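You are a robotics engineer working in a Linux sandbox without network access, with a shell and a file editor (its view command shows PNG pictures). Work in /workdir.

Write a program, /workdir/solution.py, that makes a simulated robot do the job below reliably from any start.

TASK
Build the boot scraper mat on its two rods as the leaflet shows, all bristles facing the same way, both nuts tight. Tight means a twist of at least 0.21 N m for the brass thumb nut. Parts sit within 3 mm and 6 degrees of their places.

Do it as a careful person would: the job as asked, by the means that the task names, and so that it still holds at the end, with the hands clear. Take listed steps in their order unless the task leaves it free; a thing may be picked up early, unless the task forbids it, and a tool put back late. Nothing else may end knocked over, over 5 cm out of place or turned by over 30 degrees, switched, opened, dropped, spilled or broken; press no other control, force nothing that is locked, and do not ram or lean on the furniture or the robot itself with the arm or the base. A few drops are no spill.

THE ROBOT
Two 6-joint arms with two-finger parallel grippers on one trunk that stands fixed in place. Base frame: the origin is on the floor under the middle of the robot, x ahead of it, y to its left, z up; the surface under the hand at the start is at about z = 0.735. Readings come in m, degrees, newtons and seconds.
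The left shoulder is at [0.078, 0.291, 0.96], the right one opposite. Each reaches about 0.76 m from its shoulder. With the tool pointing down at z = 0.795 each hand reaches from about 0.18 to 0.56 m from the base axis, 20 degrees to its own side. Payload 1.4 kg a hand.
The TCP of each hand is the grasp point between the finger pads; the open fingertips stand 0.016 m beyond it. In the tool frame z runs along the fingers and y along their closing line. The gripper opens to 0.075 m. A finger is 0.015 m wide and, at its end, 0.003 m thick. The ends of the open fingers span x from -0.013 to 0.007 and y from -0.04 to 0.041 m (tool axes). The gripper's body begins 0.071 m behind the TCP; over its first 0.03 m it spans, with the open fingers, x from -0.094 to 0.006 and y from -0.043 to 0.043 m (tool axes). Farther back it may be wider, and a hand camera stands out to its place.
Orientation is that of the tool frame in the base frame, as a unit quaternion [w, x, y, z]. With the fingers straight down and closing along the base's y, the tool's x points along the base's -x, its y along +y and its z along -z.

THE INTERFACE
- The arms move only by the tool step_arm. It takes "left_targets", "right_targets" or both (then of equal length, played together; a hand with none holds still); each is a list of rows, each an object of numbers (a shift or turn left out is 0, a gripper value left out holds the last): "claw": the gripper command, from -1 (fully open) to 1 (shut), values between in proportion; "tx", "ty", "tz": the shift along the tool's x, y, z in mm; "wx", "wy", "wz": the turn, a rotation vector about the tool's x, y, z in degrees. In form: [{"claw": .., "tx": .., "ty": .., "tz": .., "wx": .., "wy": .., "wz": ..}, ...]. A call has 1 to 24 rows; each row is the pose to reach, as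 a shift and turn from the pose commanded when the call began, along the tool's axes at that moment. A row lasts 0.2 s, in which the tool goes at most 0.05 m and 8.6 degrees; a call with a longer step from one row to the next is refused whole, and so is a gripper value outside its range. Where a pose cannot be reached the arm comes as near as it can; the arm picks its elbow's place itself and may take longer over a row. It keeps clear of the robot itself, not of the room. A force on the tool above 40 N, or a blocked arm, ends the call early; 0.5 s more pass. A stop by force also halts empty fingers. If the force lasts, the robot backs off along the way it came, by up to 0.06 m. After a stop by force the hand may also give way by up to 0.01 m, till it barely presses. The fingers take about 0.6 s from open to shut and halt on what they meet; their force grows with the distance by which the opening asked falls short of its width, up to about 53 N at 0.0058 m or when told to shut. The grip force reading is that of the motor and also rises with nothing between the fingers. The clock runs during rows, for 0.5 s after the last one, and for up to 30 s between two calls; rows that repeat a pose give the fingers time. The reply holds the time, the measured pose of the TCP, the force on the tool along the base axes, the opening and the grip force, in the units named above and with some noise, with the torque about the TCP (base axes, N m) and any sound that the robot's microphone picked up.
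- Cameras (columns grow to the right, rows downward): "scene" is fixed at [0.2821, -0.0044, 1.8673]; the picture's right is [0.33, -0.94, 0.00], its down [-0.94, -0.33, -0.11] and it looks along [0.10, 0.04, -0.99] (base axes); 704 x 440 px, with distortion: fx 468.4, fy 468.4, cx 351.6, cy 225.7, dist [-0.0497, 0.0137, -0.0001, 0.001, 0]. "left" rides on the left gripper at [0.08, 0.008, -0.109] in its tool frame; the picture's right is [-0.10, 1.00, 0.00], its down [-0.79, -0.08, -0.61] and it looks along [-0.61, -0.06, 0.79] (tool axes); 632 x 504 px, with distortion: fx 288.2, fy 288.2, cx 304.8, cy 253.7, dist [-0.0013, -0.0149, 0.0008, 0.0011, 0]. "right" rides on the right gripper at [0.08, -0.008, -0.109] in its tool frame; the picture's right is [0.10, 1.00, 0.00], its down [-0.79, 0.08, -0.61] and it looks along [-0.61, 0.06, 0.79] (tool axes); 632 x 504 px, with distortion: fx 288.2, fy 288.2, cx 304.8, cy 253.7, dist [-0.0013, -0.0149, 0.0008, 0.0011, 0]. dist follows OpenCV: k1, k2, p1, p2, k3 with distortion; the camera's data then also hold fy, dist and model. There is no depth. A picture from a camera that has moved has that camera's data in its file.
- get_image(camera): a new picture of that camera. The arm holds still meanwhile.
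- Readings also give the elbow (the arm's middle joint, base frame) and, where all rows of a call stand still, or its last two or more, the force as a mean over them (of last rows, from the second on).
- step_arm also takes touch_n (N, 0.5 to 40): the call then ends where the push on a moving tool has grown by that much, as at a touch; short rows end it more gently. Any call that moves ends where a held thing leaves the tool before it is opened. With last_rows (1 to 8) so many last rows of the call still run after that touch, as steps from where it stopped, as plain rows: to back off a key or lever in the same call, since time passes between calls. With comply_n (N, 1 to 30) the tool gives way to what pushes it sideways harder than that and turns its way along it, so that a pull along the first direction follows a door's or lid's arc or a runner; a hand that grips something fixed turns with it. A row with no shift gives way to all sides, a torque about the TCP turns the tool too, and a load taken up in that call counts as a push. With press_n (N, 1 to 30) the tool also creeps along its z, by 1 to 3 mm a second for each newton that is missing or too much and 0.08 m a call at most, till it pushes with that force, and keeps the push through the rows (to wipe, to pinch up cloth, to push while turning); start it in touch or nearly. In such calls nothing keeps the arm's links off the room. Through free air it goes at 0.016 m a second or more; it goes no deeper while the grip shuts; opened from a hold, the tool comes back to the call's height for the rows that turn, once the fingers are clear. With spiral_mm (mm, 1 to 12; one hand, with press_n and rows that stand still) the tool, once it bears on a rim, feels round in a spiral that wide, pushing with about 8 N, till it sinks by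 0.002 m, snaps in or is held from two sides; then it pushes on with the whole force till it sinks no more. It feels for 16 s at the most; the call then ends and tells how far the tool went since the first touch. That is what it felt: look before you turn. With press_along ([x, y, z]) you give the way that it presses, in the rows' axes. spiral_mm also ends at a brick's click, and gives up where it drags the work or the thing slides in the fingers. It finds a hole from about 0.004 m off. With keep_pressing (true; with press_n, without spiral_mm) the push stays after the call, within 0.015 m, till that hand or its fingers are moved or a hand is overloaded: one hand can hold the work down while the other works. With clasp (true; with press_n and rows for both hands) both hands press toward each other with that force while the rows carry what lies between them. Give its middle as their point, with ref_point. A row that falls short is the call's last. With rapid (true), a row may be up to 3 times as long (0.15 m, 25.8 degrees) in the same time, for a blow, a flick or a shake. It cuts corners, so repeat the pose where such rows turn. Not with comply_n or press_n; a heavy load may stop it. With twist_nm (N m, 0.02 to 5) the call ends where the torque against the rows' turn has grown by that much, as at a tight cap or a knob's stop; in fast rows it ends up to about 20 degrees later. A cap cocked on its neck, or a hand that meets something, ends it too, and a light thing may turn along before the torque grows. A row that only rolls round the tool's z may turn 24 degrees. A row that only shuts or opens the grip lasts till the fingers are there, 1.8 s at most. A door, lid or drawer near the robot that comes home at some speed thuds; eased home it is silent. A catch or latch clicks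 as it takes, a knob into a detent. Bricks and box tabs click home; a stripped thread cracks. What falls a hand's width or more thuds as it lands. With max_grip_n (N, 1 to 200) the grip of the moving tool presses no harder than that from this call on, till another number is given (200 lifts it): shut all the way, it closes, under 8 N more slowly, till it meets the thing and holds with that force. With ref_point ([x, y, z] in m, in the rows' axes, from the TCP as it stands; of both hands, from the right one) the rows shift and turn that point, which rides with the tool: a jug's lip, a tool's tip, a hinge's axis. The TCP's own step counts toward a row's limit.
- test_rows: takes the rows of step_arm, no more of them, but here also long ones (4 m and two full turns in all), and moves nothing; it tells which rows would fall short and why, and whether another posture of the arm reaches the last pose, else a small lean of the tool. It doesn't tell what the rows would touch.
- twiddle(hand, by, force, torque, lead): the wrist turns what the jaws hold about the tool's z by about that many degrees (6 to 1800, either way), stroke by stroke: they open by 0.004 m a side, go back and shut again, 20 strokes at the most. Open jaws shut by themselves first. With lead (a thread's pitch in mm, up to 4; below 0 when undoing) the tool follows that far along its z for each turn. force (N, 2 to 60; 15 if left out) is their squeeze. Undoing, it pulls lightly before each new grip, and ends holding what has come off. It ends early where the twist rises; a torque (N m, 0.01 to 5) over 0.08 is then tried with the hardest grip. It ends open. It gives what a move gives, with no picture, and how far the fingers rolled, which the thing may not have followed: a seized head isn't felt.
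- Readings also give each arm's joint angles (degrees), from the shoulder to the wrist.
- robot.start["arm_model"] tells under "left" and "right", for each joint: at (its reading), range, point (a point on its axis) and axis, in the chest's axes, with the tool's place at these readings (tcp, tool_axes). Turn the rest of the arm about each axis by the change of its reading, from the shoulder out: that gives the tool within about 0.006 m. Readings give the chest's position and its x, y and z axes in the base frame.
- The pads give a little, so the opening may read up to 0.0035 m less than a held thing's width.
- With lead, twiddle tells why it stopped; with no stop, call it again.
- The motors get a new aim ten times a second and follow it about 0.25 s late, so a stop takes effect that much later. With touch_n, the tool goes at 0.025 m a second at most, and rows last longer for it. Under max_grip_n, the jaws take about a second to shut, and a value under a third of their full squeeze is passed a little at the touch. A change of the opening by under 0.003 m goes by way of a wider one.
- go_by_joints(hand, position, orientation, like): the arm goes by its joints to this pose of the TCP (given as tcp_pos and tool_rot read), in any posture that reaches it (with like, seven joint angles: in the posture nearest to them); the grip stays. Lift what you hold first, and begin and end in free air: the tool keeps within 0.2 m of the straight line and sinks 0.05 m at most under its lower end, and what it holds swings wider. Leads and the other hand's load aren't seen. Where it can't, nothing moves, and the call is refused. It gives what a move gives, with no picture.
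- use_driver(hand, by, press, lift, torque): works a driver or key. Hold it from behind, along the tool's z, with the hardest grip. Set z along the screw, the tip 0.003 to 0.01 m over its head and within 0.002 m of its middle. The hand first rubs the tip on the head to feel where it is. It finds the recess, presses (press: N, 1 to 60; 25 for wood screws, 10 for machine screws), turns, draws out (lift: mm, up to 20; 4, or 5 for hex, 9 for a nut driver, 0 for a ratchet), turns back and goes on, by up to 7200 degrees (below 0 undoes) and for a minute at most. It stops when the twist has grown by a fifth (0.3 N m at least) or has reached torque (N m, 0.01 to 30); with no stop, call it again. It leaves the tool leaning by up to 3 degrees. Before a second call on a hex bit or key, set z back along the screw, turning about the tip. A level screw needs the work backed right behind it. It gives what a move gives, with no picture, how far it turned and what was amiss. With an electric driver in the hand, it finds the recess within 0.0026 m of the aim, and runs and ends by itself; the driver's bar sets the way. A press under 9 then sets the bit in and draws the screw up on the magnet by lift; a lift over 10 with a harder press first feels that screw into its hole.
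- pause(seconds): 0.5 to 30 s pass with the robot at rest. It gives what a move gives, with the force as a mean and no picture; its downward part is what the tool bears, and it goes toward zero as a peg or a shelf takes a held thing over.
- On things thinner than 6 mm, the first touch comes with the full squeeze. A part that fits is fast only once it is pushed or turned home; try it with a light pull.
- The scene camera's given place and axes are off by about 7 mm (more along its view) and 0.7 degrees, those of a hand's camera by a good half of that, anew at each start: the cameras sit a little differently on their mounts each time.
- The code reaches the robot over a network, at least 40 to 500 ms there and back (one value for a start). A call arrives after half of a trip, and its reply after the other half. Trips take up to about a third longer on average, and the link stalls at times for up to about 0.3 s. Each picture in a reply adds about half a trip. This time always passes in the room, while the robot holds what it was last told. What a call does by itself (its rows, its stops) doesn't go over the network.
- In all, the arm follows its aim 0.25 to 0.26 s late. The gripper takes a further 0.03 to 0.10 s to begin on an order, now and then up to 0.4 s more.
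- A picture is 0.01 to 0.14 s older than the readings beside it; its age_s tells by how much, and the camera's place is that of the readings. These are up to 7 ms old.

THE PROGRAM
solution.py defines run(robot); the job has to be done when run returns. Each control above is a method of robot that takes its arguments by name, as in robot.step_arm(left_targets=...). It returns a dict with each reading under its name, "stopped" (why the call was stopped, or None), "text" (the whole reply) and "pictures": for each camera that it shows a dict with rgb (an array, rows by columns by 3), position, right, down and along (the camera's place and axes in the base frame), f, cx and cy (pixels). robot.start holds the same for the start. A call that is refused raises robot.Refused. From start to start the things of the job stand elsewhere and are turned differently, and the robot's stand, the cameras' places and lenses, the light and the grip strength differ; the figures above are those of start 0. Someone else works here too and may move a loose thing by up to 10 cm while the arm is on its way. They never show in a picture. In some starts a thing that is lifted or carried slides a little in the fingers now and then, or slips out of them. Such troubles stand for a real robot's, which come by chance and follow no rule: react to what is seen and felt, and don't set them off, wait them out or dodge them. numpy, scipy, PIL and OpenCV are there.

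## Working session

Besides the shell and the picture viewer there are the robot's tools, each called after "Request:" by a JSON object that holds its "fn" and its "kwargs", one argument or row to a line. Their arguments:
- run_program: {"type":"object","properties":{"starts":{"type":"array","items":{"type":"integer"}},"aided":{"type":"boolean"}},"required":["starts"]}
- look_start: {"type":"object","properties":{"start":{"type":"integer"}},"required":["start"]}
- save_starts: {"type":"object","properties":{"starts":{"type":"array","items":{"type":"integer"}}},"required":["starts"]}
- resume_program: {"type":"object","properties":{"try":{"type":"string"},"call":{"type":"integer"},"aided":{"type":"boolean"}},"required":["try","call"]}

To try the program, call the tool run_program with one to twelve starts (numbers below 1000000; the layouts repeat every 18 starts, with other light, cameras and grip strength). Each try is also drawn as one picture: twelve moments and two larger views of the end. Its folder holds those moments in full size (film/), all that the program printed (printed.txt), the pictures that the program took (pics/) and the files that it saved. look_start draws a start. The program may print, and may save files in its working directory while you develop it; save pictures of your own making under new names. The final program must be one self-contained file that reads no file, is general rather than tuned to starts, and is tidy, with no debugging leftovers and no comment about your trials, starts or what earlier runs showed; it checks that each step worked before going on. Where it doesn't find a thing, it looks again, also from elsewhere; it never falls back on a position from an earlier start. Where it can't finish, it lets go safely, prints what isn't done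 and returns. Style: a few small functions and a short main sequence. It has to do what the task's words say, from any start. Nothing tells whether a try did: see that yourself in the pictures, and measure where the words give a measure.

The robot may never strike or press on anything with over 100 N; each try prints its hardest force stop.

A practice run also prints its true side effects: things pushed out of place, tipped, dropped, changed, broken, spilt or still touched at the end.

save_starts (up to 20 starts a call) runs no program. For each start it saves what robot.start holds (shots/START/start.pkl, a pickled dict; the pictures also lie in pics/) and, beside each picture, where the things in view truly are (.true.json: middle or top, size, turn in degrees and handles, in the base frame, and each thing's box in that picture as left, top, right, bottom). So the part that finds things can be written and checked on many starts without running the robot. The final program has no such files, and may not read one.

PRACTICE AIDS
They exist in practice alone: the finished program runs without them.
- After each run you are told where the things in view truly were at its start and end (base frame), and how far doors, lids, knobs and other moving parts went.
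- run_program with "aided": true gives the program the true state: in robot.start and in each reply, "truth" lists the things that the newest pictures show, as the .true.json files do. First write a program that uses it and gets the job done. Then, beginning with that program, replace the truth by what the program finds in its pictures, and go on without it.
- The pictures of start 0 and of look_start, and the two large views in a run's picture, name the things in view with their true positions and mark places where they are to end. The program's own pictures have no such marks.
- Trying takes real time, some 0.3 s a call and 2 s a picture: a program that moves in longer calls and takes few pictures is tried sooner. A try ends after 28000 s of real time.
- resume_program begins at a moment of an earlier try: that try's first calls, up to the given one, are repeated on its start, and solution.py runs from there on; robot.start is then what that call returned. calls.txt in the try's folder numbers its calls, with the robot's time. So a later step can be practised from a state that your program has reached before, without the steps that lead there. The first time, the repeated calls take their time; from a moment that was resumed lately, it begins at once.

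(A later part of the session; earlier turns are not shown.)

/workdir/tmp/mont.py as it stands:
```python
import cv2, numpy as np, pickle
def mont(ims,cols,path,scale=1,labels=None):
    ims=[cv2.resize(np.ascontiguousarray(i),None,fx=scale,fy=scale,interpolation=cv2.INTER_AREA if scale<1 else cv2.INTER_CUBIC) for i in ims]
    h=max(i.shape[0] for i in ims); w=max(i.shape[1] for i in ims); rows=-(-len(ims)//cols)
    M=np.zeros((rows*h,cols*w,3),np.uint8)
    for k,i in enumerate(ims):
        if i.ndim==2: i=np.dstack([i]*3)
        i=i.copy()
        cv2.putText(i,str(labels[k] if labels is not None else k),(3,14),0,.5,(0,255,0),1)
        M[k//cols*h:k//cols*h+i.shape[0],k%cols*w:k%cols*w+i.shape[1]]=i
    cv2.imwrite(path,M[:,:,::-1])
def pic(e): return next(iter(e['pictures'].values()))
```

Request:
{"fn": "run_program", "kwargs": {
  "starts": [92,103]
}}

```text
start 92: the program ran to its end; ended at 2116 s after 1053 calls; force stops 0; side effects: none; picture: runs/026_start92/film.png
truly, at the start (base frame, m): coir bristle bar middle [0.491, 0.174, 0.758], turned 0.0 degrees; black spacer middle [0.349, -0.151, 0.755], turned -58.0 degrees; black spacer middle [0.427, -0.131, 0.755], turned -126.0 degrees; dark wooden slat middle [0.492, -0.245, 0.756], turned 0.0 degrees; black spacer middle [0.571, 0.042, 0.755], turned 93.0 degrees; black spacer middle [0.399, -0.012, 0.755], turned -95.0 degrees; coir bristle bar middle [0.491, 0.251, 0.758], turned 0.0 degrees; black spacer middle [0.586, -0.03, 0.755], turned 48.0 degrees; black spacer middle [0.328, -0.011, 0.755], turned -142.0 degrees; dark wooden slat middle [0.492, -0.315, 0.756], turned 0.0 degrees; black spacer middle [0.57, -0.174, 0.755], turned -85.0 degrees; black spacer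 middle [0.42, -0.055, 0.755], turned 95.0 degrees; coir bristle bar middle [0.504, 0.427, 0.754], turned 66.0 degrees; dark wooden slat middle [0.469, -0.461, 0.751], turned 174.0 degrees; wide washer middle [0.371, 0.107, 0.76], turned 90.0 degrees; wide washer middle [0.436, 0.107, 0.76], turned 90.0 degrees
truly, at the end (base frame, m): coir bristle bar middle [0.522, -0.034, 0.848], turned -90.0 degrees; black spacer middle [0.526, -0.13, 0.866], turned -67.0 degrees; dark wooden slat middle [0.527, -0.035, 0.812], turned 90.0 degrees; black spacer middle [0.526, -0.129, 0.829], turned -147.0 degrees; coir bristle bar middle [0.522, -0.034, 0.919], turned -90.0 degrees; black spacer middle [0.526, -0.129, 0.9], turned 178.0 degrees; dark wooden slat middle [0.526, -0.034, 0.883], turned 90.0 degrees; black spacer middle [0.526, -0.129, 0.795], turned 35.0 degrees; coir bristle bar middle [0.522, -0.034, 0.776], turned -90.0 degrees; dark wooden slat middle [0.526, -0.034, 0.939], turned -90.0 degrees; wide washer middle [0.526, -0.13, 0.949], turned 1.0 degrees; wide washer middle [0.527, 0.06, 0.949], turned 111.0 degrees; brass thumb nut middle [0.526, -0.129, 0.958], turned 176.0 degrees; brass thumb nut middle [0.527, 0.061, 0.958], turned -42.0 degrees
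Setback: the spacer is not seen in the hand.

start 103: the program ran to its end; ended at 2557 s after 1071 calls; force stops 0; side effects: none; picture: runs/026_start103/film.png
truly, at the start (base frame, m): coir bristle bar middle [0.392, 0.124, 0.758], turned 0.0 degrees; black spacer middle [0.229, 0.14, 0.755], turned -74.0 degrees; black spacer middle [0.231, -0.213, 0.755], turned 99.0 degrees; dark wooden slat middle [0.392, -0.295, 0.756], turned 0.0 degrees; black spacer middle [0.379, -0.143, 0.755], turned 58.0 degrees; black spacer middle [0.394, -0.251, 0.755], turned -79.0 degrees; coir bristle bar middle [0.392, 0.201, 0.758], turned 0.0 degrees; black spacer middle [0.248, -0.115, 0.755], turned 108.0 degrees; black spacer middle [0.491, -0.061, 0.755], turned 39.0 degrees; dark wooden slat middle [0.392, -0.365, 0.756], turned 0.0 degrees; black spacer middle [0.479, -0.222, 0.755], turned 81.0 degrees; black spacer middle [0.313, -0.11, 0.755], turned -152.0 degrees; coir bristle bar middle [0.427, 0.294, 0.758], turned -4.0 degrees; dark wooden slat middle [0.414, -0.525, 0.751], turned 22.0 degrees; wide washer middle [0.272, 0.057, 0.76], turned 90.0 degrees; wide washer middle [0.337, 0.057, 0.76], turned 90.0 degrees
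truly, at the end (base frame, m): coir bristle bar middle [0.421, -0.086, 0.776], turned -90.0 degrees; black spacer middle [0.426, -0.18, 0.9], turned -146.0 degrees; dark wooden slat middle [0.426, -0.085, 0.812], turned 90.0 degrees; black spacer middle [0.426, -0.18, 0.795], turned -126.0 degrees; coir bristle bar middle [0.422, -0.085, 0.848], turned -90.0 degrees; black spacer middle [0.426, -0.18, 0.866], turned 38.0 degrees; dark wooden slat middle [0.426, -0.084, 0.883], turned 90.0 degrees; coir bristle bar middle [0.422, -0.085, 0.919], turned -91.0 degrees; dark wooden slat middle [0.427, -0.086, 0.939], turned -90.0 degrees; wide washer middle [0.426, -0.18, 0.949], turned 43.0 degrees; wide washer middle [0.427, 0.009, 0.949], turned 58.0 degrees; brass thumb nut middle [0.426, -0.18, 0.958], turned -120.0 degrees; brass thumb nut middle [0.427, 0.01, 0.958], turned 16.0 degrees
Setback: the slat is not seen in the hand.
```

```bash
cd /workdir && ls -la --time-style=full-iso runs/026_start92 runs/026_start103 && cmp solution.py tmp/final_C.py && echo same; pgrep -af python | head; uptime
```

```text
runs/026_start103:
total 1616
drwxr-xr-x  4 agent agent    4096 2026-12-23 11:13:15.766322306 +0000 .
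drwxr-xr-x 71 agent agent    4096 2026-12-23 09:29:12.586094123 +0000 ..
-rw-r--r--  1 agent agent   23486 1970-01-01 00:00:00.000000000 +0000 calls.txt
drwxr-xr-x  2 agent agent    4096 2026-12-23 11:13:15.650322302 +0000 film
-rw-r--r--  1 agent agent 1483166 1970-01-01 00:00:00.000000000 +0000 film.png
drwxr-xr-x  2 agent agent   20480 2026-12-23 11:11:38.201864162 +0000 pics
-rw-r--r--  1 agent agent      43 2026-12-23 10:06:53.006176739 +0000 printed.txt
-rw-r--r--  1 agent agent  102746 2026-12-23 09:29:12.592847009 +0000 solution.py

runs/026_start92:
total 1640
drwxr-xr-x  4 agent agent    4096 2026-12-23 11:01:34.882296689 +0000 .
drwxr-xr-x 71 agent agent    4096 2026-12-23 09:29:12.586094123 +0000 ..
-rw-r--r--  1 agent agent   22863 1970-01-01 00:00:00.000000000 +0000 calls.txt
drwxr-xr-x  2 agent agent    4096 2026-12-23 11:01:34.554296677 +0000 film
-rw-r--r--  1 agent agent 1509722 1970-01-01 00:00:00.000000000 +0000 film.png
drwxr-xr-x  2 agent agent   20480 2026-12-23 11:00:11.130919195 +0000 pics
-rw-r--r--  1 agent agent      45 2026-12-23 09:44:29.030127618 +0000 printed.txt
-rw-r--r--  1 agent agent  102746 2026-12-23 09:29:12.425094789 +0000 solution.py
same
 11:29:24 up 21:20,  0 users,  load average: 0.00, 0.01, 0.00
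```

View /workdir/runs/026_start92/film.png

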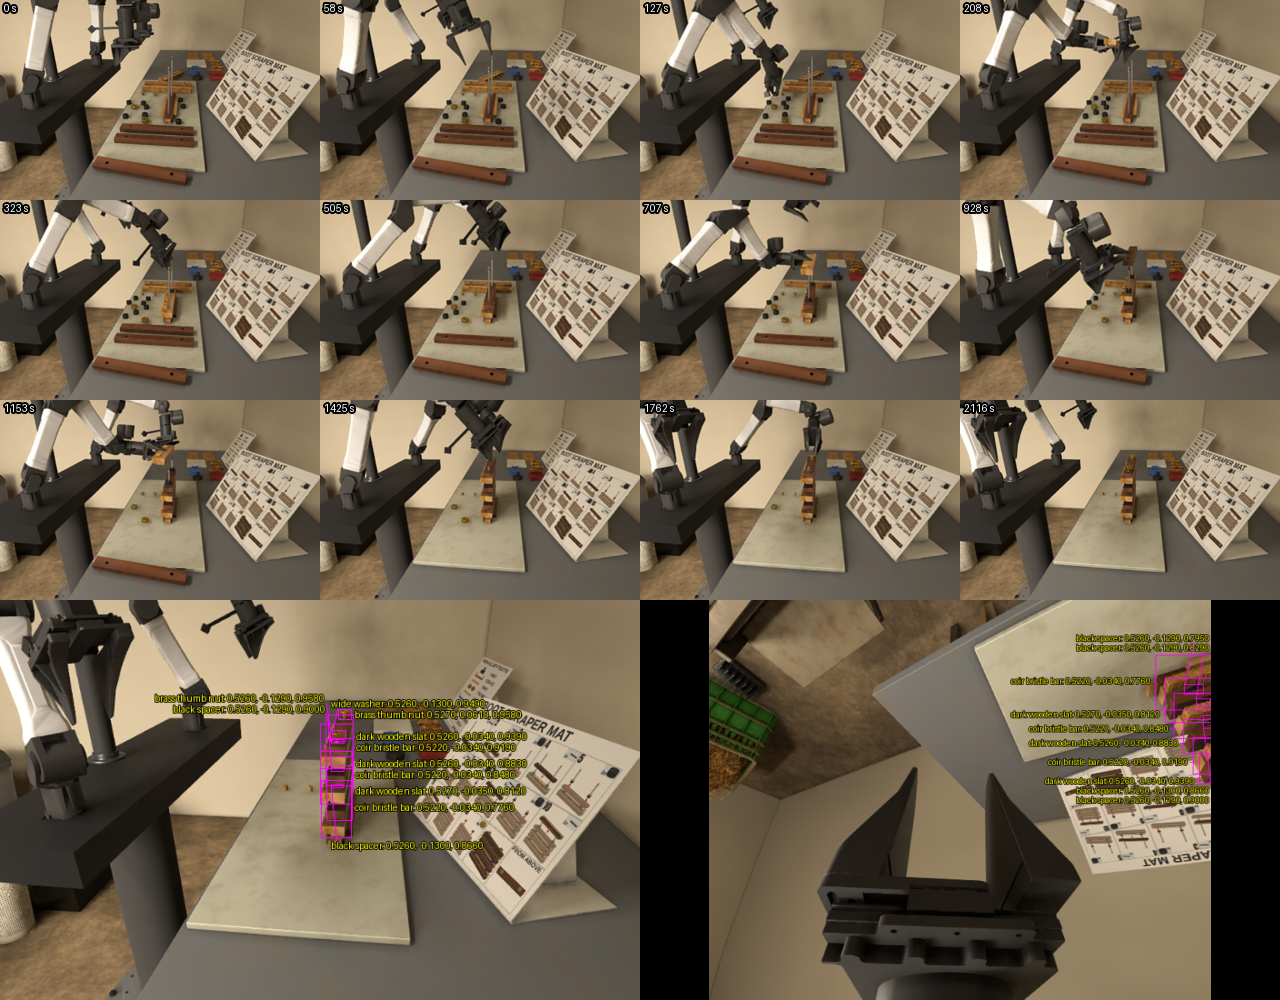

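View /workdir/runs/026_start103/film.png

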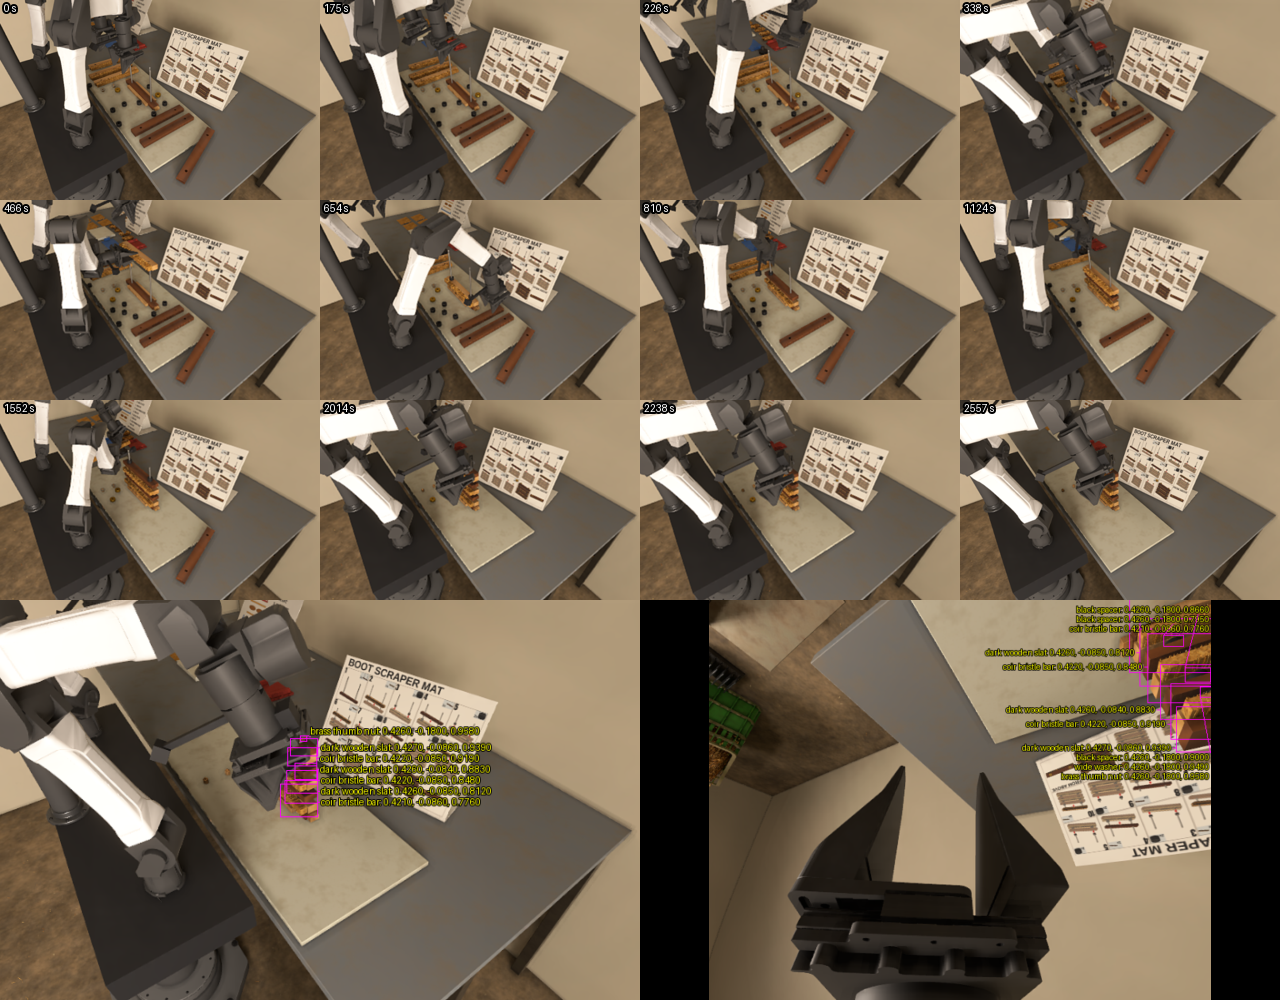

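```bash
cd /workdir && for d in runs/025_start* runs/026_start*; do s=$(stat -c %Y $d/solution.py); e=$(stat -c %Y $d/film); echo "$d $(( (e-s)/60 )) min, $(wc -l < $d/calls.txt) calls"; done; for d in runs/026_start*; do echo == $d; cat $d/printed.txt; tail -8 $d/calls.txt; ls $d/pics | grep png | sort -n | tail -6; done; cat tmp/sh.py
```

```text
runs/025_start72 100 min, 1052 calls
runs/025_start73 105 min, 1156 calls
runs/025_start76 96 min, 1080 calls
runs/025_start77 89 min, 1171 calls
runs/025_start81 92 min, 1117 calls
runs/025_start83 97 min, 1167 calls
runs/025_start84 113 min, 1271 calls
runs/025_start85 84 min, 1216 calls
runs/025_start86 100 min, 1185 calls
runs/025_start87 130 min, 1806 calls
runs/026_start103 104 min, 1071 calls
runs/026_start92 92 min, 1053 calls
== runs/026_start103
Setback: the slat is not seen in the hand.
1064 2542.3 s step_arm
1065 2543.7 s step_arm
1066 2544.9 s step_arm
1067 2546.9 s step_arm
1068 2550.1 s go_by_joints
1069 2552.7 s step_arm
1070 2552.9 s get_image
1071 2557.3 s step_arm
1004_left.png
1011_right.png
1012_left.png
1016_right.png
1017_left.png
1123_right.png
== runs/026_start92
Setback: the spacer is not seen in the hand.
1046 2098.6 s step_arm
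1047 2099.8 s step_arm
1048 2100.8 s step_arm
1049 2102.7 s step_arm
1050 2106.6 s go_by_joints
1051 2110.2 s step_arm
1052 2110.3 s get_image
1053 2116.2 s step_arm
993_left.png
998_right.png
999_left.png
1002_right.png
1003_left.png
1118_right.png
import sys,cv2,glob; sys.path.insert(0,'/workdir/tmp')
from mont import *
cols,scale=int(sys.argv[1]),float(sys.argv[2]); F=sys.argv[3:]
mont([cv2.imread(f)[:,:,::-1] for f in F],cols,'/workdir/tmp/a.png',scale,[f.split('/')[-1] for f in F])
```

```bash
cd /workdir && for d in runs/025_start*; do echo "== $d"; cut -c1-150 $d/printed.txt | sed -E 's/^[0-9]+ [0-9]+ //' | sort | uniq -c; done
```

```text
== runs/025_start72
      1 end 1052 2207 5907
== runs/025_start73
      1 a bristle bar slipped out of the left hand
      1 end 1156 2666 6267
== runs/025_start76
      1 a spacer is not where it was
      1 end 1080 2134 5658
      1 the bristle bar does not go onto its rod
== runs/025_start77
      1 end 1171 2158 5296
      1 no free way for the left arm
== runs/025_start81
      1 end 1117 2397 5439
== runs/025_start83
      1 a spacer is not where it was
      1 end 1167 2329 5728
== runs/025_start84
      1 a bristle bar slipped out of the left hand
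      2 a bristle bar slipped out of the right hand
      1 a spacer is not where it was
      1 a spacer slipped out of the right hand
      1 end 1271 2947 6707
      1 no free way for the left arm
== runs/025_start85
      1 Not done: no washer is seen. Still to be mounted: washer, nut, nut
      6 a spacer is not where it was
      1 a washer slipped out of the right hand
      1 end 1216 2941 4903
      1 no spacer is seen
     10 no washer is seen
== runs/025_start86
      1 a spacer is not where it was
      1 a spacer slipped out of the right hand
      1 end 1185 2486 5910
== runs/025_start87
      1 a washer slipped out of the right hand
      1 end 1806 2996 7719
      1 no free way for the left arm
      4 no free way for the right arm
      1 the bristle bar does not go onto its rod
      4 the washer does not go onto its rod
```

```bash
cd /workdir && python3 tmp/sh.py 3 1 runs/026_start92/pics/{1118_right,1002_right,1003_left}.png runs/026_start103/pics/{1123_right,1016_right,1017_left}.png && ls runs/026_start92/film runs/026_start103/film
```

```text
runs/026_start103/film:
00_0s.png
01_175s.png
02_226s.png
03_338s.png
04_466s.png
05_654s.png
06_810s.png
07_1124s.png
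08_1552s.png
09_2014s.png
10_2238s.png
11_2557s.png

runs/026_start92/film:
00_0s.png
01_58s.png
02_127s.png
03_208s.png
04_323s.png
05_505s.png
06_707s.png
07_928s.png
08_1153s.png
09_1425s.png
10_1762s.png
11_2116s.png
```

View /workdir/tmp/a.png

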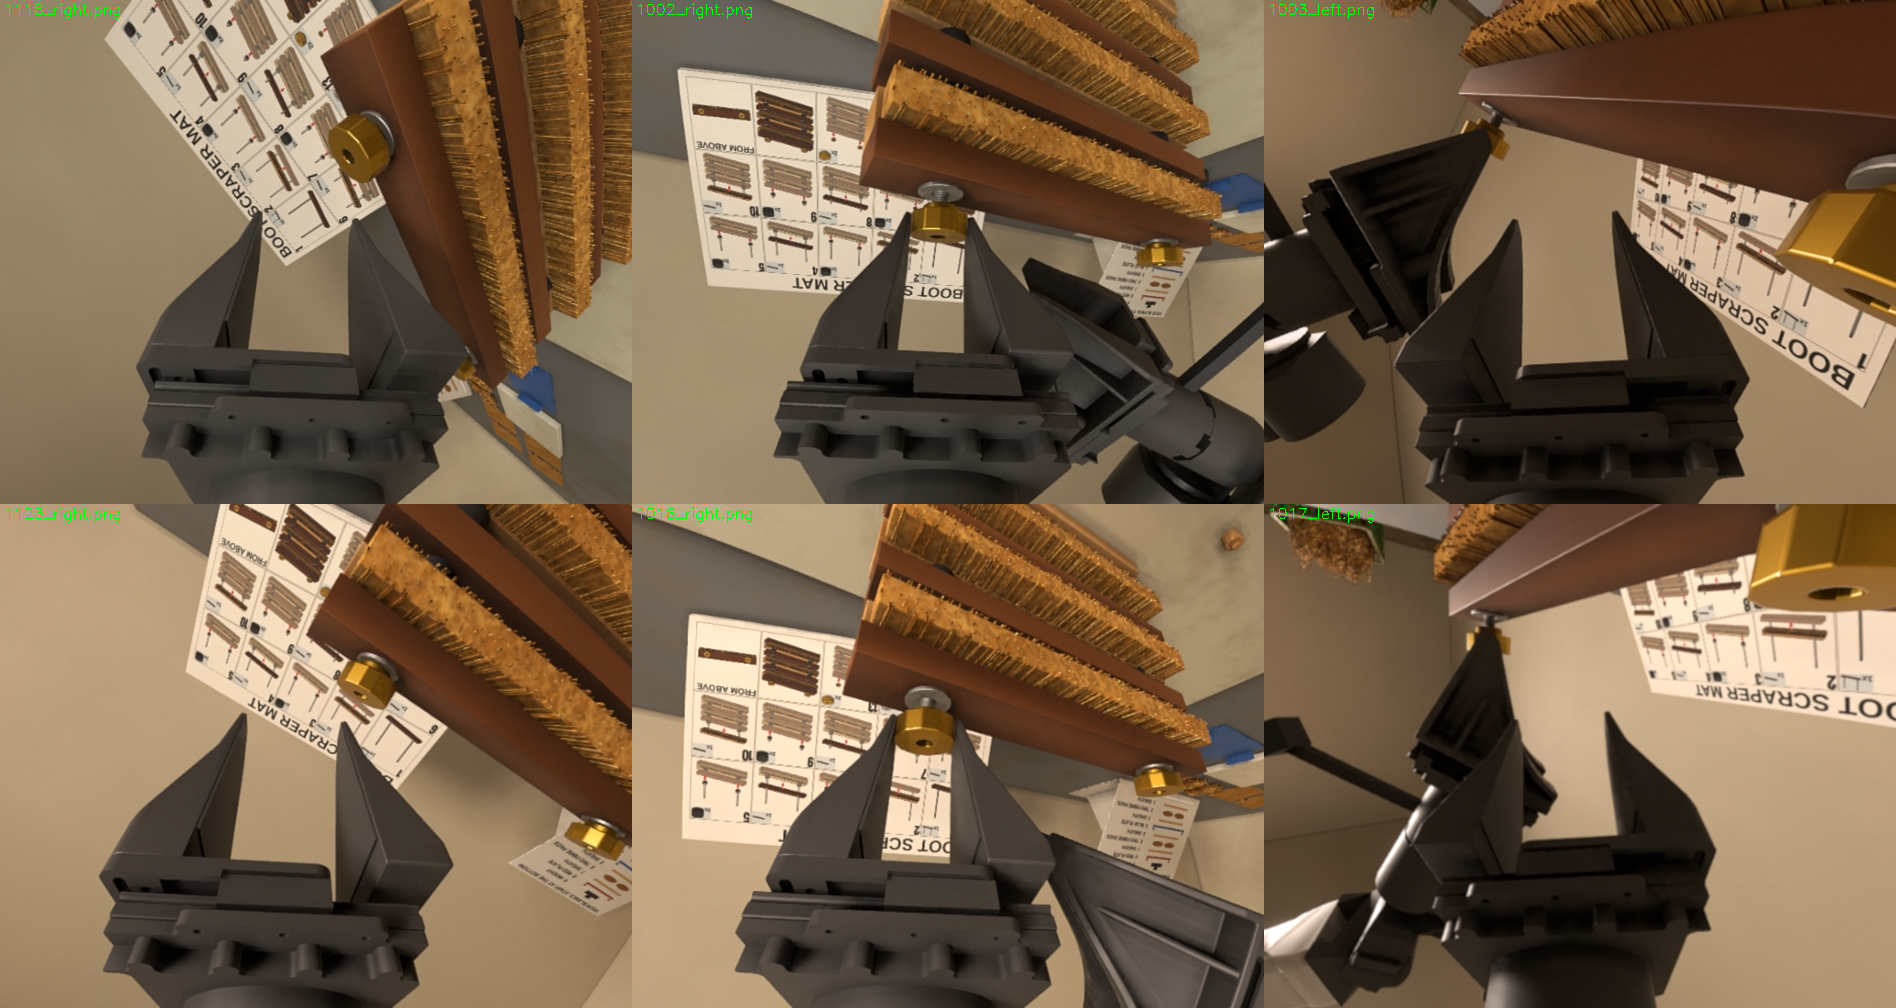

